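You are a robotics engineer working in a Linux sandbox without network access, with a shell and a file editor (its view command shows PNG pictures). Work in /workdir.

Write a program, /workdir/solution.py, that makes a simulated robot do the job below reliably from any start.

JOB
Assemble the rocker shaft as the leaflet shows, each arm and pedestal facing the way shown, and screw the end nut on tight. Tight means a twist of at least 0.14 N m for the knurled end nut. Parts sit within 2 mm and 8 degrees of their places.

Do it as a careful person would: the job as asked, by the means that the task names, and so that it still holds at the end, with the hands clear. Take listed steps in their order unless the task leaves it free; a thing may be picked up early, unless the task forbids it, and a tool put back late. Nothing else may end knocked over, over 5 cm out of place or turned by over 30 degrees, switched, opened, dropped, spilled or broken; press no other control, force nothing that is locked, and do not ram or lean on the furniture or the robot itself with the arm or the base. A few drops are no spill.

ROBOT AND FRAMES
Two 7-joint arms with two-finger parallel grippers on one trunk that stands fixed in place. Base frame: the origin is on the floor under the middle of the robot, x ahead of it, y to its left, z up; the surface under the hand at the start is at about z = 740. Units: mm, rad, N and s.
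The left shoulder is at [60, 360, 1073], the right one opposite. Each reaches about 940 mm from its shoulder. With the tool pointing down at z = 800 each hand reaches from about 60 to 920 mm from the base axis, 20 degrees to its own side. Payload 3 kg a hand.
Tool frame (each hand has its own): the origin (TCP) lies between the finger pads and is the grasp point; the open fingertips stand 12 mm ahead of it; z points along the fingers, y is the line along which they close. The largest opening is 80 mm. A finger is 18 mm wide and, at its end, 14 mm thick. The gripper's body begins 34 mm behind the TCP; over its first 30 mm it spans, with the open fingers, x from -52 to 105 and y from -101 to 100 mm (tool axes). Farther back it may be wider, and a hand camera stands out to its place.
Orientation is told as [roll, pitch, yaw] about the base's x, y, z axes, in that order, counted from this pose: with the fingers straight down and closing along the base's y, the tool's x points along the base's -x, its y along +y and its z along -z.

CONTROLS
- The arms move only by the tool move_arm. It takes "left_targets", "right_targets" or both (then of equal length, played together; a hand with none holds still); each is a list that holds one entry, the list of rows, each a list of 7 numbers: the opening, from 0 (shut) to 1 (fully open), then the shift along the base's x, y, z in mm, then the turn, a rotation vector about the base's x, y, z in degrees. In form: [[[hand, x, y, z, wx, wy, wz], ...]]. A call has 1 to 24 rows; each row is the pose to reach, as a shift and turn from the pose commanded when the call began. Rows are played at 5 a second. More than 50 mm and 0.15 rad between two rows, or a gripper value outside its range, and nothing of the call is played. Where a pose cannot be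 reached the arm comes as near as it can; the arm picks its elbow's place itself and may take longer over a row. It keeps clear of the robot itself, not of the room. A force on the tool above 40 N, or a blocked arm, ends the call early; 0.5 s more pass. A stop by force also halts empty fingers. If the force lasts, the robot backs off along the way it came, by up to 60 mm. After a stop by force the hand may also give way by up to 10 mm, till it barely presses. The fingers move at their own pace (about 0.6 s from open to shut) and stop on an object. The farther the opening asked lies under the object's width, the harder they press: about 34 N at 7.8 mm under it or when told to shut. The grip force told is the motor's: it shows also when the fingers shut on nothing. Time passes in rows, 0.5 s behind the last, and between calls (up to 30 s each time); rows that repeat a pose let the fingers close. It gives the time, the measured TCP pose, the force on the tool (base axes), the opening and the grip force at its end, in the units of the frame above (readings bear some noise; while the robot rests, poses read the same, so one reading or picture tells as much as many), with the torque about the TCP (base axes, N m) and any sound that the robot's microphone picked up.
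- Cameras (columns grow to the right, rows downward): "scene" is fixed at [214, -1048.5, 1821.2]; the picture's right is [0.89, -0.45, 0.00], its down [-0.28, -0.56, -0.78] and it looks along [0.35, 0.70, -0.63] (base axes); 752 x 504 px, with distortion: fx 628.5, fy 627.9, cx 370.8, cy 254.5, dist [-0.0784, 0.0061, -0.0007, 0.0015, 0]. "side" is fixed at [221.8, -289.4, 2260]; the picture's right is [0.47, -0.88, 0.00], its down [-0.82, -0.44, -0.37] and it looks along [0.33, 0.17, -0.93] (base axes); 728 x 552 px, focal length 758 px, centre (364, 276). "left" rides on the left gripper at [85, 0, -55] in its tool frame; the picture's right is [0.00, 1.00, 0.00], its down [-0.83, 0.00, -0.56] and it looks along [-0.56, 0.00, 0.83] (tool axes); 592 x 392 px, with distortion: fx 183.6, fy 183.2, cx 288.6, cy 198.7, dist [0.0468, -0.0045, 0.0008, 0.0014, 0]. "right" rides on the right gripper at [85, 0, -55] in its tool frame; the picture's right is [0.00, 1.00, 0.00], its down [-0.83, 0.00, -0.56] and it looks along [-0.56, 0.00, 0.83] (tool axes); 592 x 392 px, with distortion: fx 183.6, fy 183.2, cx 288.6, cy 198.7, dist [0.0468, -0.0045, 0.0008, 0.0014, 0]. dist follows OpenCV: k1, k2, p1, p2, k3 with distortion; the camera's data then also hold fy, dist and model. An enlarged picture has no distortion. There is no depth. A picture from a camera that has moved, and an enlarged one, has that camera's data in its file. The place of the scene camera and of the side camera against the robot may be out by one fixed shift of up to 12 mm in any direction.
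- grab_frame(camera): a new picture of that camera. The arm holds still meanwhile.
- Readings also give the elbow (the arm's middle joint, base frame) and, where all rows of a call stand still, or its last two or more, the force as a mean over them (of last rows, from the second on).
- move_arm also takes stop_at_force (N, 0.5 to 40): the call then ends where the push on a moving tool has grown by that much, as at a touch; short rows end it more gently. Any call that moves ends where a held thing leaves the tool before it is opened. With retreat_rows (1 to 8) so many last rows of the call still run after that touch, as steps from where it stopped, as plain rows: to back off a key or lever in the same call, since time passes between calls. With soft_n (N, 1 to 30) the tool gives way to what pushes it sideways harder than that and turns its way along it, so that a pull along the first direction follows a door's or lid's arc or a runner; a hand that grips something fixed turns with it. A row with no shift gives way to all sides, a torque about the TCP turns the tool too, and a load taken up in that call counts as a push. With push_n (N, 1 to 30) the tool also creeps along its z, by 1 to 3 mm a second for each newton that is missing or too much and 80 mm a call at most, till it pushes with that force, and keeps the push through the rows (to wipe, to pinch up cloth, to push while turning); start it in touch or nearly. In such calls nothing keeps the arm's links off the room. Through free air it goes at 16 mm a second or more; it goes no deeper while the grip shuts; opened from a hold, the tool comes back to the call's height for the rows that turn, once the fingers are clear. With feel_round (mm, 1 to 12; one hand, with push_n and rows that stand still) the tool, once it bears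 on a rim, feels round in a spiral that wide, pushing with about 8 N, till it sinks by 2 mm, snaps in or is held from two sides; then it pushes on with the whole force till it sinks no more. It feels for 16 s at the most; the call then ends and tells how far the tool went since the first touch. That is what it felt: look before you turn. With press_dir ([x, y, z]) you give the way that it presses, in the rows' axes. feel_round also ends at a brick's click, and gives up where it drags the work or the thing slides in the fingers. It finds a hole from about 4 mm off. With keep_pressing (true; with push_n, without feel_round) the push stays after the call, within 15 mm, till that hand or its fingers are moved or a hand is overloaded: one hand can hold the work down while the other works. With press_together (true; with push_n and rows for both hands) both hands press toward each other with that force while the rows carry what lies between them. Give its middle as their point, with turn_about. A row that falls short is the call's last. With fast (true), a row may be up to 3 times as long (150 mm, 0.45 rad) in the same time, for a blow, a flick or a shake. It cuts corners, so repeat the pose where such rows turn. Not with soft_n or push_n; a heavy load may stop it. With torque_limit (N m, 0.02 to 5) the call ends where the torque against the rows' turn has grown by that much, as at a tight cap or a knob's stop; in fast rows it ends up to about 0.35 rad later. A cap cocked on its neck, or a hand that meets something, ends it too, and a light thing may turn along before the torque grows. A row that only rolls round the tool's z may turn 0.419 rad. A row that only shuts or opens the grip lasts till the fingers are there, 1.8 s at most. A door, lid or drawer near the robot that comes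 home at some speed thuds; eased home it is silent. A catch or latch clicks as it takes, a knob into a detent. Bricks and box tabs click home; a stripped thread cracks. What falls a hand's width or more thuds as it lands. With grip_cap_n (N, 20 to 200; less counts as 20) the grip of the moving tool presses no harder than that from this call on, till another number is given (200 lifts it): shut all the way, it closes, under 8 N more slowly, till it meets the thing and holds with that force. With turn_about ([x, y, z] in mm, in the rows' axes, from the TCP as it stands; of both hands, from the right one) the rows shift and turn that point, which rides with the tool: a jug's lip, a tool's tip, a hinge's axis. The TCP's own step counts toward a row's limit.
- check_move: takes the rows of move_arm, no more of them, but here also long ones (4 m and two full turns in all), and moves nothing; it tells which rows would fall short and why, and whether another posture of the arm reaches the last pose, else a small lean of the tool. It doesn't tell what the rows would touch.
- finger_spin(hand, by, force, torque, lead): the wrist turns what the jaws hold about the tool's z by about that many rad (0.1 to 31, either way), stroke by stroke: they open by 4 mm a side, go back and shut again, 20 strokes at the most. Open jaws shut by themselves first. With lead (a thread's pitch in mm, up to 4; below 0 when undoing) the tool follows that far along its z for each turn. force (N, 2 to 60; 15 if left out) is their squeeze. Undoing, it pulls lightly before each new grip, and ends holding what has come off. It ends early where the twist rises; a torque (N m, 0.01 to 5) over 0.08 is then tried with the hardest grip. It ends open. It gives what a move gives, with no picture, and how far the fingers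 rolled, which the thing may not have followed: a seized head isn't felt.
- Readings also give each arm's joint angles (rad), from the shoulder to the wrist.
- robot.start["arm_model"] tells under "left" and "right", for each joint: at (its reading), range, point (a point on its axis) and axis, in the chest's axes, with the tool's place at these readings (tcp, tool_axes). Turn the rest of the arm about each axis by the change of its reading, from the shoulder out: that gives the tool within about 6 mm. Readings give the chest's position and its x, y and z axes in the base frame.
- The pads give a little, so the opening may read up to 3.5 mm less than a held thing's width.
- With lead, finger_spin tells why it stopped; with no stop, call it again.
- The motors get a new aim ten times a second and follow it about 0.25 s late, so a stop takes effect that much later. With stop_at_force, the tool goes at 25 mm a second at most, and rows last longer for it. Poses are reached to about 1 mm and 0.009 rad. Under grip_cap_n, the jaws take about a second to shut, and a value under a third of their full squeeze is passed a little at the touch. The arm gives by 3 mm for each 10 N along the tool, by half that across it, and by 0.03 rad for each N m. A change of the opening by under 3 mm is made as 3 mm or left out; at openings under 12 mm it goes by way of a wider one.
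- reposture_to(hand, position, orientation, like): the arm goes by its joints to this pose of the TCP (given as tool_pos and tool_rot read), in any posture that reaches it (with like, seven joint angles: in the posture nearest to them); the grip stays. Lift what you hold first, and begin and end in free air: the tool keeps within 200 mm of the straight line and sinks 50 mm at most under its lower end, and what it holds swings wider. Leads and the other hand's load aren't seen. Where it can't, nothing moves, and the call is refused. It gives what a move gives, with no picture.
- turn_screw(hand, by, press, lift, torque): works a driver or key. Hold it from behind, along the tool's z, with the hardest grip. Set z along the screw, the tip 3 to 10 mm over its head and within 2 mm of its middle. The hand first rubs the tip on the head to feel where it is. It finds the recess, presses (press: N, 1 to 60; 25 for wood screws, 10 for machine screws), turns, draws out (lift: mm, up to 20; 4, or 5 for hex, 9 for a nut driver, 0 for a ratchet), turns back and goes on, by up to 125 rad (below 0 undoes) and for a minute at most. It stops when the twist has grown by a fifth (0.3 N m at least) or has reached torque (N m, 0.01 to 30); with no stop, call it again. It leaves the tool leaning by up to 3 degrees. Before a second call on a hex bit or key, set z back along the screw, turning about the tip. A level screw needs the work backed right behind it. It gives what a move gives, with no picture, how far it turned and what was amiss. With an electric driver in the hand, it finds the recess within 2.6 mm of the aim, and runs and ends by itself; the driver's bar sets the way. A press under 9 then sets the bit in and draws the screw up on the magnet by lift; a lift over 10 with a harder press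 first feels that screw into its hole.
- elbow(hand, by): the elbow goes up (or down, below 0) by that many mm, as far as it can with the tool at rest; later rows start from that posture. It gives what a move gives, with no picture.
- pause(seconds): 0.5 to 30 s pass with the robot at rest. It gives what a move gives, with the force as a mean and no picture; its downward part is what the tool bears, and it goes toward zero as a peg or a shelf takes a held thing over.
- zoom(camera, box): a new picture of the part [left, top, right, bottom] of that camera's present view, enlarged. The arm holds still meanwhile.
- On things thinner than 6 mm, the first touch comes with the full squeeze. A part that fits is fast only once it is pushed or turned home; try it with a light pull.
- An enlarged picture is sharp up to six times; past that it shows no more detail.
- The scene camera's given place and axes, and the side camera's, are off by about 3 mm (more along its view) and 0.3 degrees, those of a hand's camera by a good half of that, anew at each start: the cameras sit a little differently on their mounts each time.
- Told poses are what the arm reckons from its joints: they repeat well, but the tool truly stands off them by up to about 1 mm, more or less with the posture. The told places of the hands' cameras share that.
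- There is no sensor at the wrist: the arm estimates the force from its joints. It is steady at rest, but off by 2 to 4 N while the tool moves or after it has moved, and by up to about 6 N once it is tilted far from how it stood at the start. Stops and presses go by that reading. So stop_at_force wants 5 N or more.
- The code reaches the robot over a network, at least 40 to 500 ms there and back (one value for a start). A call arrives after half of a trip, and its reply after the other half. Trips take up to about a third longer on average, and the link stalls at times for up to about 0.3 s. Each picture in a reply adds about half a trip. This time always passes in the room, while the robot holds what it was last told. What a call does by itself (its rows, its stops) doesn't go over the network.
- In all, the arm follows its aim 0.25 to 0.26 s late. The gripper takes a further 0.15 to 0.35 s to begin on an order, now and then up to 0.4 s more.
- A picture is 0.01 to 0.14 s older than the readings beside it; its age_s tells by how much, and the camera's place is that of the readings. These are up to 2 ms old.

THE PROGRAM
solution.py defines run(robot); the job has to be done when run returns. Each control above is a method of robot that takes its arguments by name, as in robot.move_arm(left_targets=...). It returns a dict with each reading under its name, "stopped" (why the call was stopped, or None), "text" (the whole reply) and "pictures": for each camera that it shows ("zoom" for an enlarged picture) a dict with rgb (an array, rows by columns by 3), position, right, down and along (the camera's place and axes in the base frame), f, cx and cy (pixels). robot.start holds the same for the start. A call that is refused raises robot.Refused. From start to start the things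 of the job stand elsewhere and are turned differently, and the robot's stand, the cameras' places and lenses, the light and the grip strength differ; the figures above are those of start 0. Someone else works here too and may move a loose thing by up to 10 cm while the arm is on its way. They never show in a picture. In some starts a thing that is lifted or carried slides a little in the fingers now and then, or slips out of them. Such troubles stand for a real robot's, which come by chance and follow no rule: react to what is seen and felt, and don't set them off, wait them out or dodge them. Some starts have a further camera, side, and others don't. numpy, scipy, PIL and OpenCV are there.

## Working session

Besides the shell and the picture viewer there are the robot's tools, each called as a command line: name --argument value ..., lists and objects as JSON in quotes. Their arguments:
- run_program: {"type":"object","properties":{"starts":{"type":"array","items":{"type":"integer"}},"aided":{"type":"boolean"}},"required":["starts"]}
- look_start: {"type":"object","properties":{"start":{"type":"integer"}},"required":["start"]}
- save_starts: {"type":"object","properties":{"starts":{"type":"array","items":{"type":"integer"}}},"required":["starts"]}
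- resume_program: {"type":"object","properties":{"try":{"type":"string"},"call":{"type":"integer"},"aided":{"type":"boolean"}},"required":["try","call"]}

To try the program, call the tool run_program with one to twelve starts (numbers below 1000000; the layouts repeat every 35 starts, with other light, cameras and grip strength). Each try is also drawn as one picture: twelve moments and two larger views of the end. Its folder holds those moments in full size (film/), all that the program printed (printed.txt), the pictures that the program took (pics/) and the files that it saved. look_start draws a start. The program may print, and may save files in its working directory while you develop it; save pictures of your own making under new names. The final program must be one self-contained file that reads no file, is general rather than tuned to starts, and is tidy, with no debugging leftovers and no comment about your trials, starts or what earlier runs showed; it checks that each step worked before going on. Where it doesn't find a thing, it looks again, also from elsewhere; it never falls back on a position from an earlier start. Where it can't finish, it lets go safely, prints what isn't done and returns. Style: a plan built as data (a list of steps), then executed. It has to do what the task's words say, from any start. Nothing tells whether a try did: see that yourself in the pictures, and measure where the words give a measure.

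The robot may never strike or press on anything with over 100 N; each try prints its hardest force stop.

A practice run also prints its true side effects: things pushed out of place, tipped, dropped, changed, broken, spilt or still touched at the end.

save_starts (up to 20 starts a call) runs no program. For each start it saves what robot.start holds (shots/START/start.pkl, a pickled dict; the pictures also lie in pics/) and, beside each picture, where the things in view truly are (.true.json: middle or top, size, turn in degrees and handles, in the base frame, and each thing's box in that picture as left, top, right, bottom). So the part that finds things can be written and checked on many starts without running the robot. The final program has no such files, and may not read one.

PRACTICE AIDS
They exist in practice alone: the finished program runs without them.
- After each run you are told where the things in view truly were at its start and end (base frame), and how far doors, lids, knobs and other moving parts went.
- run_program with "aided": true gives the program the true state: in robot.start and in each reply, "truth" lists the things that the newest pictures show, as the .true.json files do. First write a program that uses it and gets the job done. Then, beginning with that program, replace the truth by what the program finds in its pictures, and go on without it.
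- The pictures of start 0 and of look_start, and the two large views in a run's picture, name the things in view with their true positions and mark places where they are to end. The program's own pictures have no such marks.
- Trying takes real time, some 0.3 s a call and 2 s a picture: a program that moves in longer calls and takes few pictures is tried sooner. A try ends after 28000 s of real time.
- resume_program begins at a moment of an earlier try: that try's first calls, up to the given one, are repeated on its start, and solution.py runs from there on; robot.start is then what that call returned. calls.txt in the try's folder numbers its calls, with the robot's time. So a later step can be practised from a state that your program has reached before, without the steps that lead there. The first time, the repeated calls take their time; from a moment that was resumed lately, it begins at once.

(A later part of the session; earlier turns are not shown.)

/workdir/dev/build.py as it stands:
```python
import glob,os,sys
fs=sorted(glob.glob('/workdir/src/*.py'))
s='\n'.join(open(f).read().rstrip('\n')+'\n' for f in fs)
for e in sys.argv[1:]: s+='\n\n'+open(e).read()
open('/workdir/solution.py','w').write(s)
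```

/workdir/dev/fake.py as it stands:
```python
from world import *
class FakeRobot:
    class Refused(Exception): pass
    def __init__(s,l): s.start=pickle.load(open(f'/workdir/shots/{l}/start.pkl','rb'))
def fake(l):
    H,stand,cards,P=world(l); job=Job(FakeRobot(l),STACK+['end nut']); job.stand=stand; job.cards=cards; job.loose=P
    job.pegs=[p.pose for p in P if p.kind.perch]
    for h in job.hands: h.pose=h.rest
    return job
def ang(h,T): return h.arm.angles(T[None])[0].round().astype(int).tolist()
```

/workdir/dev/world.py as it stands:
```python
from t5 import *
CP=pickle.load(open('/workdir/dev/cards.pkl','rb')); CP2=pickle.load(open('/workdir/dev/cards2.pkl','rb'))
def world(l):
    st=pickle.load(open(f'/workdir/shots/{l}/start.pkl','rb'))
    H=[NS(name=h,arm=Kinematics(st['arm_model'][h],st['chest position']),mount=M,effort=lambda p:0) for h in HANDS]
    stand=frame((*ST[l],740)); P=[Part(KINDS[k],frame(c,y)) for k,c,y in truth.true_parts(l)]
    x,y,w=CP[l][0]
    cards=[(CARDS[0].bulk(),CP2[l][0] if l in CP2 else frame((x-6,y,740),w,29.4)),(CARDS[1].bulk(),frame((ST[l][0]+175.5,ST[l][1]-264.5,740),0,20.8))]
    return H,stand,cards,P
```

```bash
cd /workdir && cat src/c_vision*; cat dev/hook.py; cat dev/t22.py
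```

```text
# -------------------------------------------------------------------------------------- vision

class View:
    """A picture without distortion. The camera's axes are right, down and along."""

    def __init__(self, rgb, camera, lens, valid=None):
        self.camera, self.lens = camera, lens
        self.tone = np.log(cv2.GaussianBlur(rgb.astype(np.float32), (0, 0), 0.9) + 10)
        self.clear = np.ones(rgb.shape[:2], bool) if valid is None else valid

    def local(self, points):
        return (points - self.camera[:3, 3]) @ self.camera[:3, :3]

    def pixels(self, local):
        return local[..., :2] / local[..., 2:] * self.lens[0, 0] + self.lens[:2, 2]

    def project(self, points):
        return self.pixels(self.local(points))

    def on_level(self, pixel, z):
        ray = self.camera[:3, :3] @ np.linalg.solve(self.lens, [*pixel, 1.0])
        return self.camera[:3, 3] + ray * (z - self.camera[2, 3]) / ray[2]

    def scale(self, point):
        """Pixels for each mm at that point."""
        return self.lens[0, 0] / self.local(point)[2]

    def silhouette(self, shape, pose, grow=0.0, corner=(0, 0), size=None):
        """The pixels that a shape covers, widened by some pixels, in a window of the picture."""
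        mask = np.zeros(size or self.clear.shape, np.uint8)
        for solid in shape.solids:
            local = self.local(apply(pose, solid))
            ahead, behind = local[local[:, 2] > 8], local[local[:, 2] <= 8, None]
            cuts = ahead + (behind - ahead) * (ahead[:, 2:] - 8) / (ahead - behind)[..., 2:]
            flat = self.pixels(np.r_[ahead, cuts.reshape(-1, 3)]) - corner
            if len(flat):
                cv2.fillConvexPoly(mask, cv2.convexHull(np.int32(np.round(flat * 8))), 1, shift=3)
        return widened(mask, grow)

    def hide(self, shape, pose, grow=0.0):
        self.clear = self.clear & ~self.silhouette(shape, pose, grow)

    def cut(self, window):
        """The part of the view within a slice of rows and one of columns."""
        piece = copy.copy(self)
        piece.tone, piece.clear, piece.lens = self.tone[window].copy(), self.clear[window], self.lens.copy()
        piece.lens[:2, 2] -= window[1].start, window[0].start
        return piece

    def table_scale(self):
        """Pixels for each mm on the table, in a view from above."""
        return self.lens[0, 0] / (self.camera[2, 3] - TABLE)


def widened(mask, pixels):
    """A mask made wider, or narrower for a number below zero."""
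    size = 2 * int(round(abs(pixels))) + 1
    disc = cv2.getStructuringElement(cv2.MORPH_ELLIPSE, (size, size))
    return (cv2.dilate if pixels > 0 else cv2.erode)(mask.astype(np.uint8), disc) > 0


def sample(image, pixels):
    return cv2.remap(image.astype(np.float32, copy=False), np.float32(pixels), None, cv2.INTER_LINEAR)


def outline(view, shape, pose, spacing):
    """Points on a shape's visible edges, in its own frame, and their normals in the picture."""
    lines = []
    for solid in shape.solids:
        flat = np.float32(view.project(apply(pose, solid)))
        lines.append(solid[cv2.convexHull(flat, returnPoints=False)[:, 0]])
    eye = apply(inverse(pose), view.camera[:3, 3])
    lines += [rim for rim, facing in shape.rims if unit(eye - rim[0]) @ facing > 0.15]
    free = view.clear & ~view.silhouette(shape, pose, -1.5)
    points, normals = [np.zeros((0, 3))], [np.zeros((0, 2))]
    for index, line in enumerate(lines):
        loop = np.r_[line, line[:1]]
        sides = np.diff(view.project(apply(pose, loop)), axis=0)
        run = np.r_[0, np.cumsum(norm(sides))]
        marks = np.linspace(0, run[-1], int(np.clip(run[-1] / spacing, 8, 400)), endpoint=False)
        dots = np.transpose([np.interp(marks, run, column) for column in loop.T])
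        mask = free if index < len(shape.solids) else view.clear
        shown = sample(mask, view.project(apply(pose, dots))[None])[0] > 0.5
        points.append(dots[shown])
        normals.append(unit(sides[np.searchsorted(run, marks[shown], "right") - 1, ::-1] * (1, -1)))
    return np.vstack(points), np.vstack(normals)


def edge_evidence(view, shape, pose, offsets):
    """Edge strength across each outline point at offsets in mm, and how each nudge shifts it."""
    scale = view.scale(pose[:3, 3])
    points, normals = outline(view, shape, pose, max(2.0, 1.2 * scale))
    if not len(points):
        return np.zeros((0, len(offsets))), np.zeros((0, 6))
    flat = view.project(apply(pose, points))
    slopes = [np.sum((view.project(apply(nudged(pose, step), points)) - flat) * normals, 1)
              for step in 1e-3 * np.eye(6)]
    line = flat[:, None] + scale * offsets[:, None] * normals[:, None]
    across = normals[:, None]
    along = 0.4 * scale * across[..., ::-1] * (1, -1)
    change = sum(sample(view.tone, line + across + way * along) - sample(view.tone, line - across + way * along)
                 for way in (-1, 0, 1)) / 3
    grey = change.mean(2, keepdims=True)
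    strength = np.hypot(grey[..., 0], 1.5 * norm(change - grey))
    strength *= sample(view.clear, line) > 0.99
    return strength / (strength + 0.15), np.transpose(slopes) * 1e3 / scale


GUESSES = np.r_[np.zeros((1, 6)), np.random.default_rng(1).normal(size=(1500, 6))]


def fit(views, shape, pose, spread):
    """Lays a shape on the edges in the views; gives its pose and the share of it that they bear out.

    The spread says how far the pose may be off along and about its own axes, in mm and degrees.
    """
    spread = np.r_[spread[:3], np.radians(spread[3:])] + 1e-6
    first, share = pose, 0.0
    reach = 2.5 * max(spread[:3].max(), 20 * spread[3:].max()) + 1
    offsets = np.arange(-round(reach * 10), round(reach * 10) + 1) / 10
    for width in (1.0, 0.5, 0.25, 0, 0, 0, 0):
        strength, slopes = map(np.vstack, zip(*(edge_evidence(view, shape, pose, offsets) for view in views)))
        if len(slopes) < 12:
            return first, 0.0
        off = difference(first, pose) / spread
        if width:
            soft = cv2.GaussianBlur(strength, (0, 1), 0.8 * width * reach, sigmaY=1e-3)
            steps = width * GUESSES
            cells = np.int32(np.round(10 * ((steps * spread) @ slopes.T - offsets[0])))
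            score = soft[np.arange(len(soft)), np.clip(cells, 0, len(offsets) - 1)].mean(1)
            step = steps[np.argmax(score - 0.002 * np.sum((steps + off) ** 2, 1))]
        else:
            peaks = (strength > np.roll(strength, 1, 1)) & (strength >= np.roll(strength, -1, 1))
            best = np.argmax(strength * peaks * np.exp(-offsets ** 2 / 2), 1)
            miss, sharp = offsets[best], (strength * peaks)[np.arange(len(best)), best]
            share = float(np.mean(np.exp(-miss ** 2) * np.minimum(sharp / 0.3, 1) ** 2))
            weights = sharp * np.maximum(1 - (miss / 1.5) ** 2, 0) ** 2
            terms = slopes * spread
            step = np.linalg.solve(terms.T * weights @ terms + np.eye(6), terms.T * weights @ miss - off)
        pose = nudged(pose, step * spread)
    return pose, share


def from_above(tiles, camera, area, scale):
    """Joins one camera's pictures to a view straight down on an area (near, far, right, left)."""
    near, far, right, left = area
    level = np.eye(4)
    level[:3] = np.transpose([(0, -1, 0), (-1, 0, 0), (0, 0, -1), camera[:3, 3]])
    x, y, z = camera[:3, 3]
    lens = scale * np.array([[z - TABLE, 0, left - y], [0, z - TABLE, far - x], [0, 0, 1 / scale]])
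    size = int(scale * (left - right)), int(scale * (far - near))
    total = np.zeros((size[1], size[0], 4), np.float32)
    for rgb, tile_lens in tiles:
        inside = np.pad(np.ones(np.subtract(rgb.shape[:2], 2), np.uint8), 1)
        weight = cv2.distanceTransform(inside, cv2.DIST_L1, 3)[..., None]
        warp = lens @ level[:3, :3].T @ camera[:3, :3] @ np.linalg.inv(tile_lens)
        total += cv2.warpPerspective(np.dstack([rgb * weight, weight]), warp, size)
    return View(total[..., :3] / np.maximum(total[..., 3:], 1e-3), level, lens, total[..., 3] > 2)


def level_out(view):
    """Makes the tones of a view from above count from that of the table near each pixel."""
    tone = view.tone
    for slack in (0.13, 0.08):
        plain = view.clear & (np.ptp(tone, axis=2) < slack) & (np.abs(tone[..., 1]) < 0.9)
        sums = cv2.resize(np.dstack([tone, np.ones_like(plain)]) * plain[..., None], None,
                          fx=0.125, fy=0.125, interpolation=cv2.INTER_AREA)
        sums = cv2.GaussianBlur(sums, (0, 0), 3 * view.table_scale())
        tone = tone - cv2.resize(sums[..., :3] / (sums[..., 3:] + 0.02), plain.shape[::-1])
    view.tone = tone


def colour_masks(view):
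    """Sorts the pixels of a view, whose tones count from that of the table, by their colour."""
    light = view.tone[..., 1]
    red, blue = view.tone[..., 0] - light, view.tone[..., 2] - light
    masks = {
        "red": (red > 0.28) & (blue > -0.12),
        "blue": (blue > 0.45) & (red < -0.2) & (blue + red > 0.05),
        "green": (red < -0.19) & (blue + red < -0.03) & (blue > -0.1) & (light < 0.3),
        "brass": (blue < -0.28) | (blue < -0.1) & (light > 0.45)}
    masks["grey"] = (blue - red > 0.11) & (np.abs(red) < 0.25) & ~masks["green"]
    masks["thing"] = (masks["red"] | (blue - red > 0.09) | (light < -0.65)) & ~masks["green"]
    return masks


def match(view, mask, shape, pose, reach):
    """The pose, shifted level by up to reach, whose silhouette best fills the mask, and its score."""
    corners = shape.corners(pose)
    middle, flat = corners.mean(0), view.project(corners)
    scale = view.scale(middle)
    corner = np.floor(flat.min(0) - 5 * scale)
    size = np.int32(flat.max(0) + 5 * scale - corner)
    inside = view.silhouette(shape, pose, 0, corner, tuple(size[::-1]))
    around = widened(inside, 4 * scale) & ~inside
    template = np.float32(inside / inside.sum() - around / around.sum()) / 2
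    margin = int(reach * scale)
    shift = np.c_[np.eye(2), margin - corner]
    marked, clear = (cv2.warpAffine(image.view(np.uint8), shift, tuple(size + 2 * margin), flags=cv2.INTER_NEAREST)
                     for image in (mask, view.clear))
    scores = cv2.matchTemplate(np.float32(clear * (2.0 * marked - 1)), template, cv2.TM_CCORR)
    _, score, _, place = cv2.minMaxLoc(scores)
    return shifted(pose, view.on_level(view.project(middle) + place - margin, middle[2]) - middle), score


def best_of(results):
    return max(results, key=lambda result: result[1])


def find_stand(views):
    """The stand's pose, or None."""
    greens = [colour_masks(view)["green"] for view in views]
    pose, score = best_of(match(view, green, PLATE, frame((700, 0, TABLE), yaw), 300)
                          for view, green in zip(views, greens) for yaw in range(-24, 25, 4))
    return fit(views, PLATE, pose, (4, 4, 0, 0, 0, 2))[0] if score > 0.5 else None


def find_card(views, card, stand):
    """The pose of one of the leaning cards, or None."""
    papers = [widened(widened(colour_masks(view)["thing"], 3), -3) for view in views]
    bands = [paper & ~widened(paper, -7 * view.table_scale()) for view, paper in zip(views, papers)]
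    where = apply(stand, card.place)
    for reach, yaws in ((150, range(-16, 17, 2)), (20, np.arange(-16, 17, 0.7))):
        pose, score = best_of(match(view, band, card.margin(), frame(where, yaw, card.slope), reach)
                              for view, band in zip(views, bands) for yaw in yaws)
        where = pose[:3, 3]
    return pose if score > 0.25 else None


def find_parts(view, stand, disturbed):
    """The parts that a view from above shows, and the pixels where it shows none.

    Parts are expected upright, but for those of the kinds that have been disturbed.
    """
    masks, scale, parts = colour_masks(view), view.table_scale(), []
    bare = view.clear & ~masks["thing"] & ~masks["brass"]
    for colour, bridge in (("red", 15), ("blue", 15), ("brass", 10), ("grey", 4)):
        marked = widened(widened(masks[colour] & view.clear, -0.7 * scale), 0.7 * scale)
        while marked.any():
            blobs = widened(widened(marked & view.clear, bridge * scale), -bridge * scale) | marked
            _, labels, stats, centres = cv2.connectedComponentsWithStats(blobs.view(np.uint8))
            largest = 1 + stats[1:, cv2.CC_STAT_AREA].argmax()
            area, centre = stats[largest, cv2.CC_STAT_AREA] / scale ** 2, centres[largest]
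            if area < 120:
                break
            window = tuple(slice(max(0, int(at - 110 * scale)), int(at + 110 * scale)) for at in centre[::-1])
            mask = blobs if colour == "brass" else masks["thing"] | blobs
            floor = floor_at(view.on_level(centre, TABLE + 15), stand)
            readings = area < 6000 and explain(view.cut(window), mask[window], colour, floor,
                                               centre - (window[1].start, window[0].start), disturbed)
            if readings:
                parts.append(best_of(readings)[0])
                view.hide(parts[-1].kind.shape, parts[-1].pose, 2 * scale)
            marked &= view.clear if readings and (marked & ~view.clear).any() else labels != largest
    return parts, bare


def floor_at(point, stand):
    """The height of what a part lies on at that point: the table, or the stand's plate."""
    local, corners = apply(inverse(stand), point)[:2], PLATE.solids[0][:, :2]
    return TABLE + PLATE_TOP * np.all((corners.min(0) < local) & (local < corners.max(0)))


def explain(view, mask, colour, floor, pixel, disturbed):
    """The parts of this colour that may be the blob at a pixel, with their scores."""
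    guesses, readings = [], []
    for kind in (kind for kind in KINDS.values() if kind.colour == colour):
        for rest in kind.rests()[:None if kind in disturbed else 1]:
            shape, middle = kind.shape.moved(rest), kind.middle(rest)
            place = view.on_level(pixel, floor + middle[2]) - middle
            turns = range(0, 360, 12) if kind.facing or lean(rest) > 10 else (0,)
            poses, fills = zip(*(match(view, mask, shape, frame(place, yaw), 16) for yaw in turns))
            peaks = np.flatnonzero(fills >= np.maximum(np.roll(fills, 1), np.roll(fills, -1)))
            guesses += [(fills[i], kind, rest, poses[i], len(turns) > 1) for i in peaks]
    least = max(0.5, max(guess[0] for guess in guesses) - 0.25)
    for _, kind, rest, pose, turns in (guess for guess in guesses if guess[0] > least):
        shape = kind.shape.moved(rest)
        pose, share = fit([view], shape, pose, (2, 2, 0, 0, 0, 5 * turns))
        part = Part(kind, pose @ rest)
        score = match(view, mask, shape, pose, 1)[1] + share + likeness(view, part) + 0.02 * part.is_upright()
        if share > 0.45 and score > 1.05:
            readings.append((part, score))
    return readings


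def vote(value, limit, doubt):
    return 0.15 * np.clip((value - limit) / doubt, -1, 1)


def likeness(view, part):
    """A score for what the outline does not tell.

    A dark gap parts a washer from its peg, a pedestal is light, the table shows through the spring,
    and the nut is plain but for the bore at its lower end.
    """
    def light_on(radius, z):
        return sample(view.tone[..., 1], view.project(apply(part.pose, circle(radius, z)))[None]).mean()

    shape, scale = part.kind.shape, view.table_scale()
    inside = view.silhouette(shape, part.pose, -2.5 * scale) & view.clear
    if shape is ARM or not inside.any():
        return 0.0
    if shape is WASHER:
        return vote(light_on(3, 3) - light_on(7.5, 3), 0.05, 0.1) * part.is_perched()
    light = np.median(view.tone[inside, 1])
    if shape is PEDESTAL:
        return 2 * vote(light, -0.2, 0.2)
    hue = view.tone[..., 2] - view.tone[..., 0]
    ripple = cv2.GaussianBlur(hue, (0, 0), 0.5 * scale) - cv2.GaussianBlur(hue, (0, 0), 2 * scale)
    coiled = vote(np.median(np.abs(ripple[inside])), 0.024, 0.006)
    if shape is SPRING:
        grain = coil_grain(view, part.pose)
        aligned = vote(grain, 0.78, 0.07) if part.is_upright() else 0.6 * (grain - 0.75)
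        return coiled + aligned + 2 * min(0, vote(-light, 0.5, 0.2))
    sees_top = apply(inverse(part.pose), view.camera[:3, 3])[2] > 0
    hollow = vote(light_on(8, sees_top * part.kind.height) - light_on(2.5, sees_top * part.kind.height), 0.2, 0.1)
    return -coiled + min(0, -hollow if sees_top else hollow) + 2 * min(0, vote(-light, -0.1, 0.1))


def coil_grain(view, pose):
    """How much of the picture's contrast runs across the coils that a spring at this pose shows."""
    rings = np.array([circle(10, z) for z in range(2, 23, 2)])
    eye = apply(inverse(pose), view.camera[:3, 3])
    facing = (rings[..., :2] @ eye[:2] > 0) | (np.abs(rings[..., 2] - 12 - 10 * np.sign(eye[2])) < 3)
    flat = view.project(apply(pose, rings))
    along = unit(np.roll(flat, 1, 1) - np.roll(flat, -1, 1))[facing]
    slopes = sample(np.dstack(np.gradient(view.tone[..., 1])[::-1]), flat)[facing]
    return 1 - np.sum(dot(slopes, along) ** 2) / np.sum(slopes ** 2 + 1e-9)


def mask_on_shaft(view, kind):
    """The pixels that have the colour which this kind of part shows before the dark guide."""
    masks, light = colour_masks(view), view.tone[..., 1]
    return {"blue arm": view.tone[..., 2] - view.tone[..., 0] > 0.75,
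            "pedestal": masks["grey"] & (light > -0.4),
            "spring": masks["grey"] & (light < -0.5)}.get(kind.name, masks[kind.colour])


def find_turn(view, kind, pose, yaws, spread):
    """The pose of a part on the shaft, turned by about one of the yaws."""
    mask = mask_on_shaft(view, kind)
    pose, _ = best_of(match(view, mask, kind.shape, pose @ frame(yaw=yaw), 1) for yaw in yaws)
    return fit([view], kind.shape, pose, spread)[0]


def find_on_shaft(view, kind, stand, seat):
    """A part of this kind that a view of the shaft shows on its seat or above it; or None."""
    heights = np.arange(seat, TIP)
    probes = view.project(apply(stand, kind.probes + heights[:, None, None] * UP))
    shown = sample(mask_on_shaft(view, kind) & view.clear, probes).mean(1) > 0.7
    if not shown.any():
        return None
    height, loose = (seat, 0) if shown[0] else (heights[shown].mean(), 3)
    return Part(kind, find_turn(view, kind, stand @ frame((0, 0, height)), range(0, 360 if kind.facing else 1, 10),
                                (0.7, 0.7, 1 + loose, loose, loose, 4 * kind.facing)))
# ---- dev hooks: log to log.txt, keep data for offline work
import pickle as _pk, time as _tm, traceback as _tb
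_CAP=1400; _LOG=open('log.txt','w'); _S={'t':0,'truth':{},'n':0,'calls':0}; _DATA=[]
_NAME={'shaft washer':'washer','red rocker arm':'red arm','blue rocker arm':'blue arm','shaft pedestal':'pedestal','spacer spring':'spring','knurled end nut':'end nut'}
def _log(*a): print('%4.0f c%d'%(_S['t'],_S['calls']),*a,file=_LOG,flush=True)
def _p(T):
    a=Rotation.from_matrix(T[:3,:3]*((-1,1,-1) if T[2,2]<-0.05 else 1)).as_euler('ZYX',degrees=True)
    return '(%.1f,%.1f,%.1f|%.0f,%.0f,%.0f)'%(*T[:3,3],*a)
def _truth():
    out=[]
    for t in _S['truth']:
        if t['name'] in _NAME:
            k=_NAME[t['name']]; o={'red arm':(6.3,2.2),'blue arm':(6.3,2.2),'pedestal':(0,-8)}.get(k,(0,0)); a=np.radians(t['yaw'])
            c=np.array(t['centre'][:2])+[o[0]*np.cos(a)-o[1]*np.sin(a),o[0]*np.sin(a)+o[1]*np.cos(a)]
            out.append((k,frame((*c,t['foot_top_z'][0]),t['yaw']+90)))
    return out
class _R:
    def __init__(s,r): s.r=r; s.start=r.start; s.Refused=r.Refused
    def __getattr__(s,n):
        def f(**k):
            _S['calls']+=1
            if _S['calls']>_CAP: raise RuntimeError('call cap')
            r=getattr(s.r,n)(**k); _S['t']=r.get('t',_S['t']); _S['last']=r
            if n=='zoom':
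                T=r.get('truth') or []; _S['truth']=T['things'] if isinstance(T,dict) else T; _S['seen']=_S.get('seen',[])+list(_S['truth'])
            if r['stopped']: _log('   stop:',n,r['stopped'][:90],*[(h[0],np.round(r[h+'_tool_pos'],1).tolist(),r.get(h+'_force')) for h in HANDS if h+'_targets' in k or k.get('hand')==h])
            if n in('finger_spin','reposture_to'): _log('  ',n,[l[:200] for l in r['text'].split('\n') if not l.startswith(('left','right','chest','t:'))])
            for l in r['text'].split('\n'):
                if 'sound' in l or 'thud' in l or 'crack' in l: _log('   heard:',l[:120])
            return r
        return f
def _wrap(cls,name,before=None,after=None):
    f=getattr(cls,name)
    def g(s,*a,**k):
        if before: before(s,*a,**k)
        r=f(s,*a,**k)
        if after: after(r,s,*a,**k)
        return r
    g.__name__=name; setattr(cls,name,g)
def _cmp(p):
    _S['truth']=_S.get('seen',[]); T=_truth()
    if not T: return ''
    k,q=min(T,key=lambda x:gap(x[1],p.pose)); e=(p.pose-q)[:3,3]
    return 'err(%.1f,%.1f,%.0f|%.0f)%s'%(*e,wrapped(heading(p.pose)-heading(q))*p.kind.facing,'' if k==p.kind.name else ' IS '+k)
def _save(tag,view,**k):
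    _S['n']+=1; n='v%03d_%s'%(_S['n'],tag)
    cv2.imwrite(n+'.jpg',(np.exp(view.tone+(4.45 if view.tone.mean()<2 else 0))-10).clip(0,255).astype(np.uint8)[...,::-1],[cv2.IMWRITE_JPEG_QUALITY,96])
    _DATA.append(dict(name=n,offset=4.45,camera=view.camera,lens=view.lens,clear=np.packbits(view.clear),truth=[t for t in _S.get('seen',[])],**k)); return n
def _noted(r,s,v,*a,**k):
    _log('  saw',_S['v'],*[f'{p.kind.name}{_p(p.pose)}{"" if p.is_upright() else "UPSET%d"%tilt(p.pose)}{_cmp(p)}' for p in r]); _S['seen']=[]
def _pre_note(s,v,*a,**k): _S['v']=_save('top',v,stand=s.stand,cards=[c[1] for c in s.cards],stack=[(p.kind.name,p.pose) for p in s.stack])
_wrap(Job,'note',_pre_note,_noted)
_wrap(Job,'grip',lambda s,g:_log('TAKE',g.part.kind.name,g.hand.name,_p(g.pose),'open',g.opening,'cost %.1f'%g.cost,'to',_p(g.target@inverse(g.held))),lambda r,s,g:_log('  width',g.hand.width))
_wrap(Job,'slide',lambda s,w:_log('SLIDE',w.part.kind.name,w.hand.name,_p(w.pose),w.shift.round(),'cost %.1f clear %.0f'%(w.cost,s.room(w.part).check(w.hand.arm,w.pose[None],80)[0][0])))
_wrap(Job,'look_over',lambda s,p:_log('look_over',np.round(p)))
_wrap(Job,'recover',lambda s,t:_log('RECOVER',[_p(h.pose) for h in s.hands]))
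def _pre_load(s,g): _S['held']=g.held.copy()
def _post_load(r,s,g):
    h=g.hand
    d=difference(np.eye(4),h.load.pose@inverse(_S['held']))
    _log('  load',_save('load',_S['close'],tool=h.pose,held=_S['held'],kind=h.load.kind.name,stand=s.stand),d[:3].round(1),np.degrees(d[3:]).round(1),'share %.2f'%_S['share'])
_wrap(Job,'look_at_load',_pre_load,_post_load)
_wrap(Hand,'close_up',None,lambda r,*a:_S.update(close=r))
_wrap(Job,'let_go',lambda s,h:_log('  let go',_p(h.pose),_p(h.pose@h.load.pose),'F',_S['last'].get(h.name+'_force')))
_wrap(Job,'stand_view',None,lambda r,s,*a:_S.update(sv=_save('stand',r,stand=s.stand,stack=[(p.kind.name,p.pose) for p in s.stack])))
_wrap(Job,'on_shaft',None,lambda r,s,k:_log('  seat',_S['sv'],k.name,r and 'dz %.1f turn %.0f tilt %.0f'%(r.pose[2,3]-TABLE-s.seat(),s.turn_of(r),tilt(r.pose))))
def _arms(r,s):
    T=[t for t in _S['truth'] if 'rocker arm' in t['name'] and norm(np.array(t['centre'][:2])-s.stand[:2,3])<15]
    _log('  arms',_S['sv'],[round(s.turn_of(p),1) for p in s.stack if p.kind.shape is ARM],'true',[t['yaw']+90 for t in sorted(T,key=lambda t:t['centre'][2])])
_wrap(Job,'worst_arm',None,_arms)
_wrap(Job,'push_arm',None,lambda r,s,p,d:_log('  pushed',p.kind.name,round(p.pose[2,3]),s.errand[0].name,_p(s.errand[1]),[round(v,1) for v in d.values()]))
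def _pre_sight(s,h,a): _S['stand']=s.stand; _S['close']=None
def _post_sight(r,s,h,a):
    if _S['close'] is None: return _log('  no sight')
    _log('  sight',_save('sight',_S['close'],stand=_S['stand'],tool=h.pose,hand=h.name),h.name,_p(h.pose),'stand',np.round(s.stand[:2,3],2),'moved',np.round((s.stand-_S['stand'])[:2,3],1),'share %.2f'%_S['best'])
_wrap(Job,'sight_shaft',_pre_sight,_post_sight)
_wrap(Job,'tighten',lambda s,h:_S.update(nut=h.load.pose) or _log('  nut from',_p(h.pose@h.load.pose)),lambda r,s,h:_log('  nut at',_p(h.pose@_S['nut']),r,h.width))
_best=best_of
def best_of(x):
    r=_best(x); _S['best']=r[1]; return r
_fit=fit
def fit(*a):
    r=_fit(*a); _S['share']=r[1]; return r
_wrap(Job,'make_room',lambda s:_log('stand',_p(s.stand),'cards',[_p(c[1]) for c in s.cards],len(s.loose)))
PLAN=[(getattr(Job,a.__name__),*r) for a,*r in PLAN]
_run=run; _print=print
def print(*a,**k):
    if 'file' not in k: _log('PRINT',*a); a=[str(x)[:150] for x in a]
    _print(*a,**k)
def run(robot):
    t=_tm.time()
    try: _run(_R(robot))
    finally: _pk.dump(_DATA,open('data.pkl','wb')); _print('real %.0f s'%(_tm.time()-t))
from fake import *
job=fake(int(sys.argv[1])); job.loose=[p for p in job.loose if p.kind.perch]; print(job.stand[:2,3],[p.pose[:2,3].round() for p in job.loose])
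for k in ('spring','end nut','pedestal','red arm'):
    kind=KINDS[k]
    for rest in kind.rests()[1:]:
        for yaw in (0,60,120,180,270):
            p=Part(kind,frame((520,-100,740),yaw)@rest); job.loose.append(p); t=time.time()
            w=job.remedy([p]); job.loose.remove(p)
            if isinstance(w,Grasp):
                drop=w.target@inverse(w.held); r=job.room().route(w.hand.arm,shifted(w.pose,30*UP),shifted(drop,25*UP),w.width,load_balls(kind.shape,w.held))
                print(k,round(tilt(rest)),yaw,w.hand.name[0],ang(w.hand,w.pose),'z%.0f'%w.pose[2,3],'->',ang(w.hand,drop),drop[:3,3].round(),'upset %.0f c%.0f'%(kind.upset(w.target),w.cost),'route',r is not None and len(r),'%.1fs'%(time.time()-t))
            else: print(k,round(tilt(rest)),yaw,w and ('slide',ang(w.hand,w.pose),w.shift.round(),round(w.cost)),'%.1fs'%(time.time()-t))
```

```bash
cd /workdir && cat dev/fake.py; OMP_NUM_THREADS=1 python3 dev/build.py; cd dev; OMP_NUM_THREADS=1 python3 t22.py 15; grep -n "TAKE\|UPSET\|PRINT\|SLIDE" ../runs/020_start155/log.txt | tail -50 | cut -c1-260
```

```text
from world import *
class FakeRobot:
    class Refused(Exception): pass
    def __init__(s,l): s.start=pickle.load(open(f'/workdir/shots/{l}/start.pkl','rb'))
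def fake(l):
    H,stand,cards,P=world(l); job=Job(FakeRobot(l),STACK+['end nut']); job.stand=stand; job.cards=cards; job.loose=P
    job.pegs=[p.pose for p in P if p.kind.perch]
    for h in job.hands: h.pose=h.rest
    return job
def ang(h,T): return h.arm.angles(T[None])[0].round().astype(int).tolist()
[670. -80.] [array([ 791., -251.]), array([ 770., -191.]), array([ 734., -270.]), array([ 713., -210.])]
spring 90 0 l [0, -26, 0] z759 -> [-90, 50, 0] [480.  -6. 759.] upset 14 c14 route 29 0.1s
spring 90 60 l [-120, -26, 0] z759 -> [90, 50, 0] [480. -74. 759.] upset 14 c11 route 49 0.1s
spring 90 120 r [120, -26, 0] z759 -> [-90, 50, 0] [480.  -6. 759.] upset 14 c11 route 49 0.1s
spring 90 180 l [0, -26, 0] z759 -> [-90, 50, 0] [480.  -6. 759.] upset 14 c14 route 29 0.1s
spring 90 270 r [90, -26, 0] z759 -> [-90, 50, 0] [480.  -6. 759.] upset 14 c13 route 46 0.1s
end nut 180 0 l [-120, -26, 0] z758 -> [90, 56, 0] [480. -72. 762.] upset 98 c15 route 50 1.0s
end nut 180 60 l [-120, -26, 0] z758 -> [90, 56, 0] [480. -72. 762.] upset 98 c15 route 50 1.0s
end nut 180 120 r [120, -26, 0] z758 -> [90, 56, 0] [480. -72. 762.] upset 98 c15 route 20 1.1s
end nut 180 180 l [-120, -26, 0] z758 -> [90, 56, 0] [480. -72. 762.] upset 98 c15 route 50 1.1s
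end nut 180 270 l [-126, -26, 0] z758 -> [90, 56, 0] [480. -72. 762.] upset 98 c15 route 51 1.1s
end nut 90 0 l [-180, -18, 0] z761 -> [-90, 44, 0] [480.  -6. 760.] upset 28 c11 route 27 0.1s
end nut 90 60 l [-120, -26, 0] z761 -> [-90, 44, 0] [480.  -6. 759.] upset 20 c11 route 18 0.1s
end nut 90 120 l [-60, 0, 0] z762 -> [90, 56, 0] [480. -73. 763.] upset 34 c13 route 36 0.1s
end nut 90 180 l [0, -18, 0] z761 -> [-90, 44, 0] [480.  -6. 760.] upset 28 c13 route 27 0.1s
end nut 90 270 r [90, -26, 0] z761 -> [-90, 44, 0] [480.  -6. 759.] upset 20 c13 route 45 0.1s
end nut 124 0 l [0, 10, 0] z763 -> [-90, 10, 0] [480.  -2. 763.] upset 124 c6 route 17 0.1s
end nut 124 60 r [60, 10, 0] z763 -> [90, 10, 0] [480.   2. 763.] upset 124 c6 route 6 0.1s
end nut 124 120 l [-60, 10, 0] z763 -> [-90, 10, 0] [480.  -2. 763.] upset 124 c6 route 7 0.1s
end nut 124 180 l [0, 10, 0] z763 -> [-90, 10, 0] [480.  -2. 763.] upset 124 c6 route 17 0.1s
end nut 124 270 l [-90, 10, 0] z763 -> [-90, 10, 0] [480.  -2. 763.] upset 124 c6 route 6 0.1s
pedestal 90 0 l [0, 0, 0] z778 -> [90, 56, 0] [480.   7. 770.] upset 34 c9 route 26 0.1s
pedestal 90 60 l [-120, 0, 0] z778 -> [90, 56, 0] [480.   7. 770.] upset 34 c10 route 46 0.1s
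pedestal 90 120 l [-60, 0, 0] z778 -> [90, 56, 0] [480.   7. 770.] upset 34 c10 route 36 0.1s
pedestal 90 180 l [0, 0, 0] z778 -> [90, 56, 0] [480.   7. 770.] upset 34 c9 route 26 0.1s
pedestal 90 270 l [-90, 0, 0] z778 -> [90, 56, 0] [480.   7. 770.] upset 34 c10 route 41 0.1s
pedestal 90 0 r [107, -26, 0] z763 -> [90, 44, 0] [488.   8. 762.] upset 20 c13 route 16 0.1s
pedestal 90 60 r [167, -18, 0] z764 -> [90, 50, 0] [488.   8. 761.] upset 22 c13 route 26 0.2s
pedestal 90 120 l [-133, -18, 0] z764 -> [90, 50, 0] [488.   8. 761.] upset 22 c13 route 50 0.2s
pedestal 90 180 r [107, -26, 0] z763 -> [90, 44, 0] [472.   8. 762.] upset 20 c13 route 16 0.1s
pedestal 90 270 l [-163, -18, 0] z764 -> [90, 50, 0] [472.   8. 761.] upset 22 c13 route 55 0.1s
red arm 180 0 l [-90, 10, 0] z756 -> [-90, 10, 0] [480.  -1. 756.] upset 180 c7 route 6 0.2s
red arm 180 60 l [-30, 10, 0] z756 -> [-90, 10, 0] [480.  -1. 756.] upset 180 c6 route 11 0.2s
red arm 180 120 l [30, 10, 0] z756 -> [-90, 10, 0] [480.  -1. 756.] upset 180 c6 route 22 0.2s
red arm 180 180 l [-90, 10, 0] z756 -> [-90, 10, 0] [480.  -1. 756.] upset 180 c7 route 6 0.2s
red arm 180 270 l [0, 10, 0] z756 -> [-90, 10, 0] [480.  -1. 756.] upset 180 c6 route 16 0.2s
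red arm 90 0 ('slide', [0, 0, 0], array([27., -7., -0.]), 2) 0.3s
red arm 90 60 ('slide', [0, 0, 0], array([19., 20., -0.]), 2) 0.3s
red arm 90 120 ('slide', [0, 0, 0], array([-8., 27., -0.]), 2) 0.3s
red arm 90 180 ('slide', [0, 0, 0], array([-27.,   7.,  -0.]), 2) 0.3s
red arm 90 270 ('slide', [0, 0, 0], array([ -7., -27.,  -0.]), 2) 0.3s
red arm 90 0 ('slide', [0, 0, 0], array([-28.,  -3.,  -0.]), 2) 0.3s
red arm 90 60 ('slide', [0, 0, 0], array([-11., -26.,  -0.]), 2) 0.3s
red arm 90 120 ('slide', [0, 0, 0], array([ 17., -22.,  -0.]), 2) 0.3s
red arm 90 180 ('slide', [0, 0, 0], array([28.,  3., -0.]), 2) 0.3s
red arm 90 270 ('slide', [0, 0, 0], array([-3., 28., -0.]), 2) 0.3s
259:1211 c904   saw v093_top red arm(479.0,-1.7,758.0|4,-0,-0)UPSET180err(-4.7,-0.6,18|179) end nut(464.2,-171.5,740.0|-0,-0,-0)err(-0.8,-0.5,0|0)
261:1220 c911   saw v094_top red arm(479.7,-0.9,758.0|4,-0,-0)UPSET180err(-4.1,0.2,18|179)
262:1220 c911 TAKE red arm left (479.8,-2.1,756.4|-86,10,0) open 42.0 cost 6.0 to (480.1,-61.2,756.4|-86,10,0)
267:1246 c931   saw v095_top red arm(480.2,-61.0,758.0|4,-0,-0)UPSET180err(-4.5,0.1,18|179) end nut(464.3,-170.5,740.0|-0,-0,-0)err(-0.7,0.5,-0|0)
268:1246 c931 PRINT thread red arm - the red arm lies where no hand can take it
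271:1258 c940   saw v097_top red arm(480.8,-60.5,758.0|5,-0,-0)UPSET180err(-3.9,0.5,18|180)
272:1258 c940 TAKE red arm left (480.9,-61.7,756.4|-85,10,0) open 42.0 cost 6.7 to (480.1,-1.2,756.4|-85,10,0)
277:1284 c960   saw v098_top red arm(479.5,-0.5,758.0|5,-0,-0)UPSET179err(-4.4,0.5,18|179) end nut(464.3,-170.8,740.0|-0,-0,-0)err(-0.7,0.2,0|0)
278:1292 c966   saw v099_top red arm(480.2,0.1,758.0|5,-0,-0)UPSET180err(-3.7,1.1,18|179)
279:1292 c966 TAKE red arm left (480.3,-1.1,756.4|-85,10,-0) open 42.0 cost 6.0 to (480.1,-61.2,756.4|-85,10,-0)
285:1327 c990   saw v100_top red arm(478.5,-61.1,758.0|5,-0,0)UPSET179err(-5.3,-0.0,18|-180) end nut(463.5,-171.1,740.0|-0,-0,-0)err(-1.5,-0.1,0|0)
288:1343 c1000   saw v101_top red arm(479.8,-60.2,758.0|5,-0,-0)UPSET180err(-4.0,0.9,18|180)
289:1343 c1000 TAKE red arm left (479.9,-61.4,756.4|-85,10,0) open 42.0 cost 6.9 to (480.1,-1.2,756.4|-85,10,-0)
294:1369 c1020   saw v102_top red arm(478.7,-0.1,758.0|4,-0,-0)UPSET179err(-5.0,-0.0,18|179) end nut(464.0,-170.9,740.0|-0,-0,-0)err(-1.0,0.1,0|0)
295:1377 c1026   saw v103_top red arm(479.7,0.3,758.0|5,-0,-0)UPSET180err(-4.1,0.4,18|180)
296:1377 c1026 TAKE red arm left (479.8,-0.9,756.4|-85,10,0) open 42.0 cost 6.0 to (480.1,-61.2,756.4|-85,10,0)
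302:1412 c1050   saw v104_top red arm(479.3,-61.8,758.0|5,-0,0)UPSET179err(-5.4,-0.7,18|180) end nut(464.0,-171.5,740.0|-0,-0,-0)err(-1.0,-0.5,-0|0)
305:1428 c1060   saw v105_top red arm(480.4,-60.3,758.0|4,-0,-0)UPSET180err(-4.4,0.8,18|179)
306:1428 c1060 TAKE red arm left (480.4,-61.5,756.4|-86,10,-0) open 42.0 cost 6.7 to (480.1,-1.2,756.4|-86,10,-0)
310:1454 c1080   saw v106_top red arm(479.0,-1.4,758.0|4,-0,-0)UPSET179err(-4.8,-0.3,18|179) end nut(463.9,-171.1,740.0|-0,-0,-0)err(-1.1,-0.1,0|0)
311:1463 c1086   saw v107_top red arm(479.9,-0.6,758.0|4,-0,-0)UPSET180err(-3.8,0.5,18|179)
312:1463 c1086 TAKE red arm left (480.0,-1.8,756.4|-86,10,0) open 42.0 cost 6.0 to (480.1,-61.2,756.4|-86,10,0)
318:1497 c1110   saw v108_top red arm(479.6,-61.2,758.0|5,-0,0)UPSET180err(-5.1,-0.1,18|180) end nut(464.3,-171.0,740.0|-0,-0,-0)err(-0.7,-0.0,0|0)
321:1514 c1120   saw v109_top red arm(480.2,-60.2,758.0|4,-0,-0)UPSET180err(-4.5,0.9,18|179)
322:1514 c1120 TAKE red arm left (480.3,-61.4,756.4|-86,10,-0) open 42.0 cost 6.8 to (480.1,-1.2,756.4|-86,10,-0)
326:1541 c1140   saw v110_top red arm(479.8,-0.3,758.0|4,-0,-0)UPSET180err(-3.9,-0.2,18|179) end nut(464.6,-170.9,740.0|-0,-0,-0)err(-0.4,0.1,0|0)
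327:1541 c1140 PRINT thread red arm - the red arm lies where no hand can take it
330:1552 c1149   saw v112_top red arm(480.2,0.2,758.0|4,-0,-0)UPSET180err(-3.5,0.3,18|179)
331:1552 c1149 TAKE red arm left (480.3,-1.0,756.4|-86,10,-0) open 42.0 cost 5.9 to (480.1,-61.2,756.4|-86,10,-0)
337:1586 c1173   saw v113_top red arm(479.0,-61.7,758.0|5,-0,0)UPSET180err(-4.7,-0.6,18|180) end nut(463.9,-171.0,740.0|-0,-0,-0)err(-1.1,0.0,0|0)
340:1602 c1183   saw v114_top red arm(480.0,-60.8,758.0|4,-0,-0)UPSET180err(-3.8,0.3,18|179)
341:1602 c1183 TAKE red arm left (480.1,-62.0,756.4|-86,10,-0) open 42.0 cost 6.7 to (480.1,-1.2,756.4|-86,10,0)
347:1638 c1207   saw v115_top red arm(478.7,0.0,758.0|4,-0,0)UPSET179err(-5.0,-0.9,18|179) end nut(463.4,-171.1,740.0|-0,-0,-0)err(-1.6,-0.1,0|0)
350:1654 c1217   saw v116_top red arm(480.1,1.4,758.0|4,-0,-0)UPSET179err(-3.7,0.5,18|179)
351:1654 c1217 TAKE red arm left (480.2,0.2,756.4|-86,10,-0) open 42.0 cost 5.9 to (480.1,-61.2,756.4|-86,10,-0)
357:1689 c1241   saw v117_top red arm(479.3,-61.0,758.0|5,-0,0)UPSET179err(-5.4,-1.0,18|-180) end nut(463.7,-171.1,740.0|-0,-0,-0)err(-1.3,-0.1,0|0)
360:1705 c1251   saw v118_top red arm(480.9,-59.7,758.0|5,-0,-0)UPSET180err(-3.8,0.4,18|180)
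361:1705 c1251 TAKE red arm left (481.0,-60.9,756.4|-85,10,-0) open 42.0 cost 6.9 to (480.1,-1.2,756.4|-85,10,-0)
368:1740 c1275   saw v119_top red arm(480.2,-1.8,758.0|5,-0,0)UPSET179err(-5.5,-0.7,18|-180) end nut(463.6,-171.4,740.0|-0,-0,-0)err(-1.4,-0.4,0|0)
371:1756 c1285   saw v120_top red arm(481.1,-0.3,758.0|5,-0,-0)UPSET180err(-4.6,0.7,18|180)
372:1756 c1285 TAKE red arm left (481.2,-1.6,756.4|-85,10,-0) open 42.0 cost 6.0 to (480.1,-61.2,756.4|-85,10,0)
378:1791 c1309   saw v121_top red arm(479.3,-61.7,758.0|5,-0,0)UPSET179err(-5.4,-0.6,18|-180) end nut(464.1,-170.8,740.0|-0,-0,-0)err(-0.9,0.2,0|0)
381:1808 c1319   saw v122_top red arm(480.4,-60.7,758.0|5,-0,-0)UPSET179err(-4.4,0.3,18|180)
382:1808 c1319 TAKE red arm left (480.5,-61.9,756.4|-85,10,-0) open 42.0 cost 6.8 to (480.1,-1.2,756.4|-85,10,0)
389:1843 c1343   saw v123_top red arm(478.4,-1.4,758.0|6,-0,0)UPSET180err(-5.5,-1.4,18|180) end nut(463.7,-171.5,740.0|-0,-0,-0)err(-1.3,-0.5,-0|0)
392:1859 c1353   saw v124_top red arm(479.4,-0.2,758.0|5,-0,-0)UPSET180err(-4.4,-0.2,18|179)
393:1859 c1353 TAKE red arm left (479.5,-1.4,756.4|-85,10,-0) open 42.0 cost 6.1 to (480.1,-61.2,756.4|-85,10,0)
399:1894 c1377   saw v125_top red arm(479.1,-61.7,758.0|5,-0,0)UPSET179err(-4.8,-0.7,18|179) end nut(463.9,-171.3,740.0|-0,-0,-0)err(-1.1,-0.3,0|0)
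400:1894 c1377 PRINT thread red arm - the red arm lies where no hand can take it
403:1904 c1382 PRINT Not done: thread red arm, thread washer, square_arms, screw_on end nut, square_arms, withdraw
```

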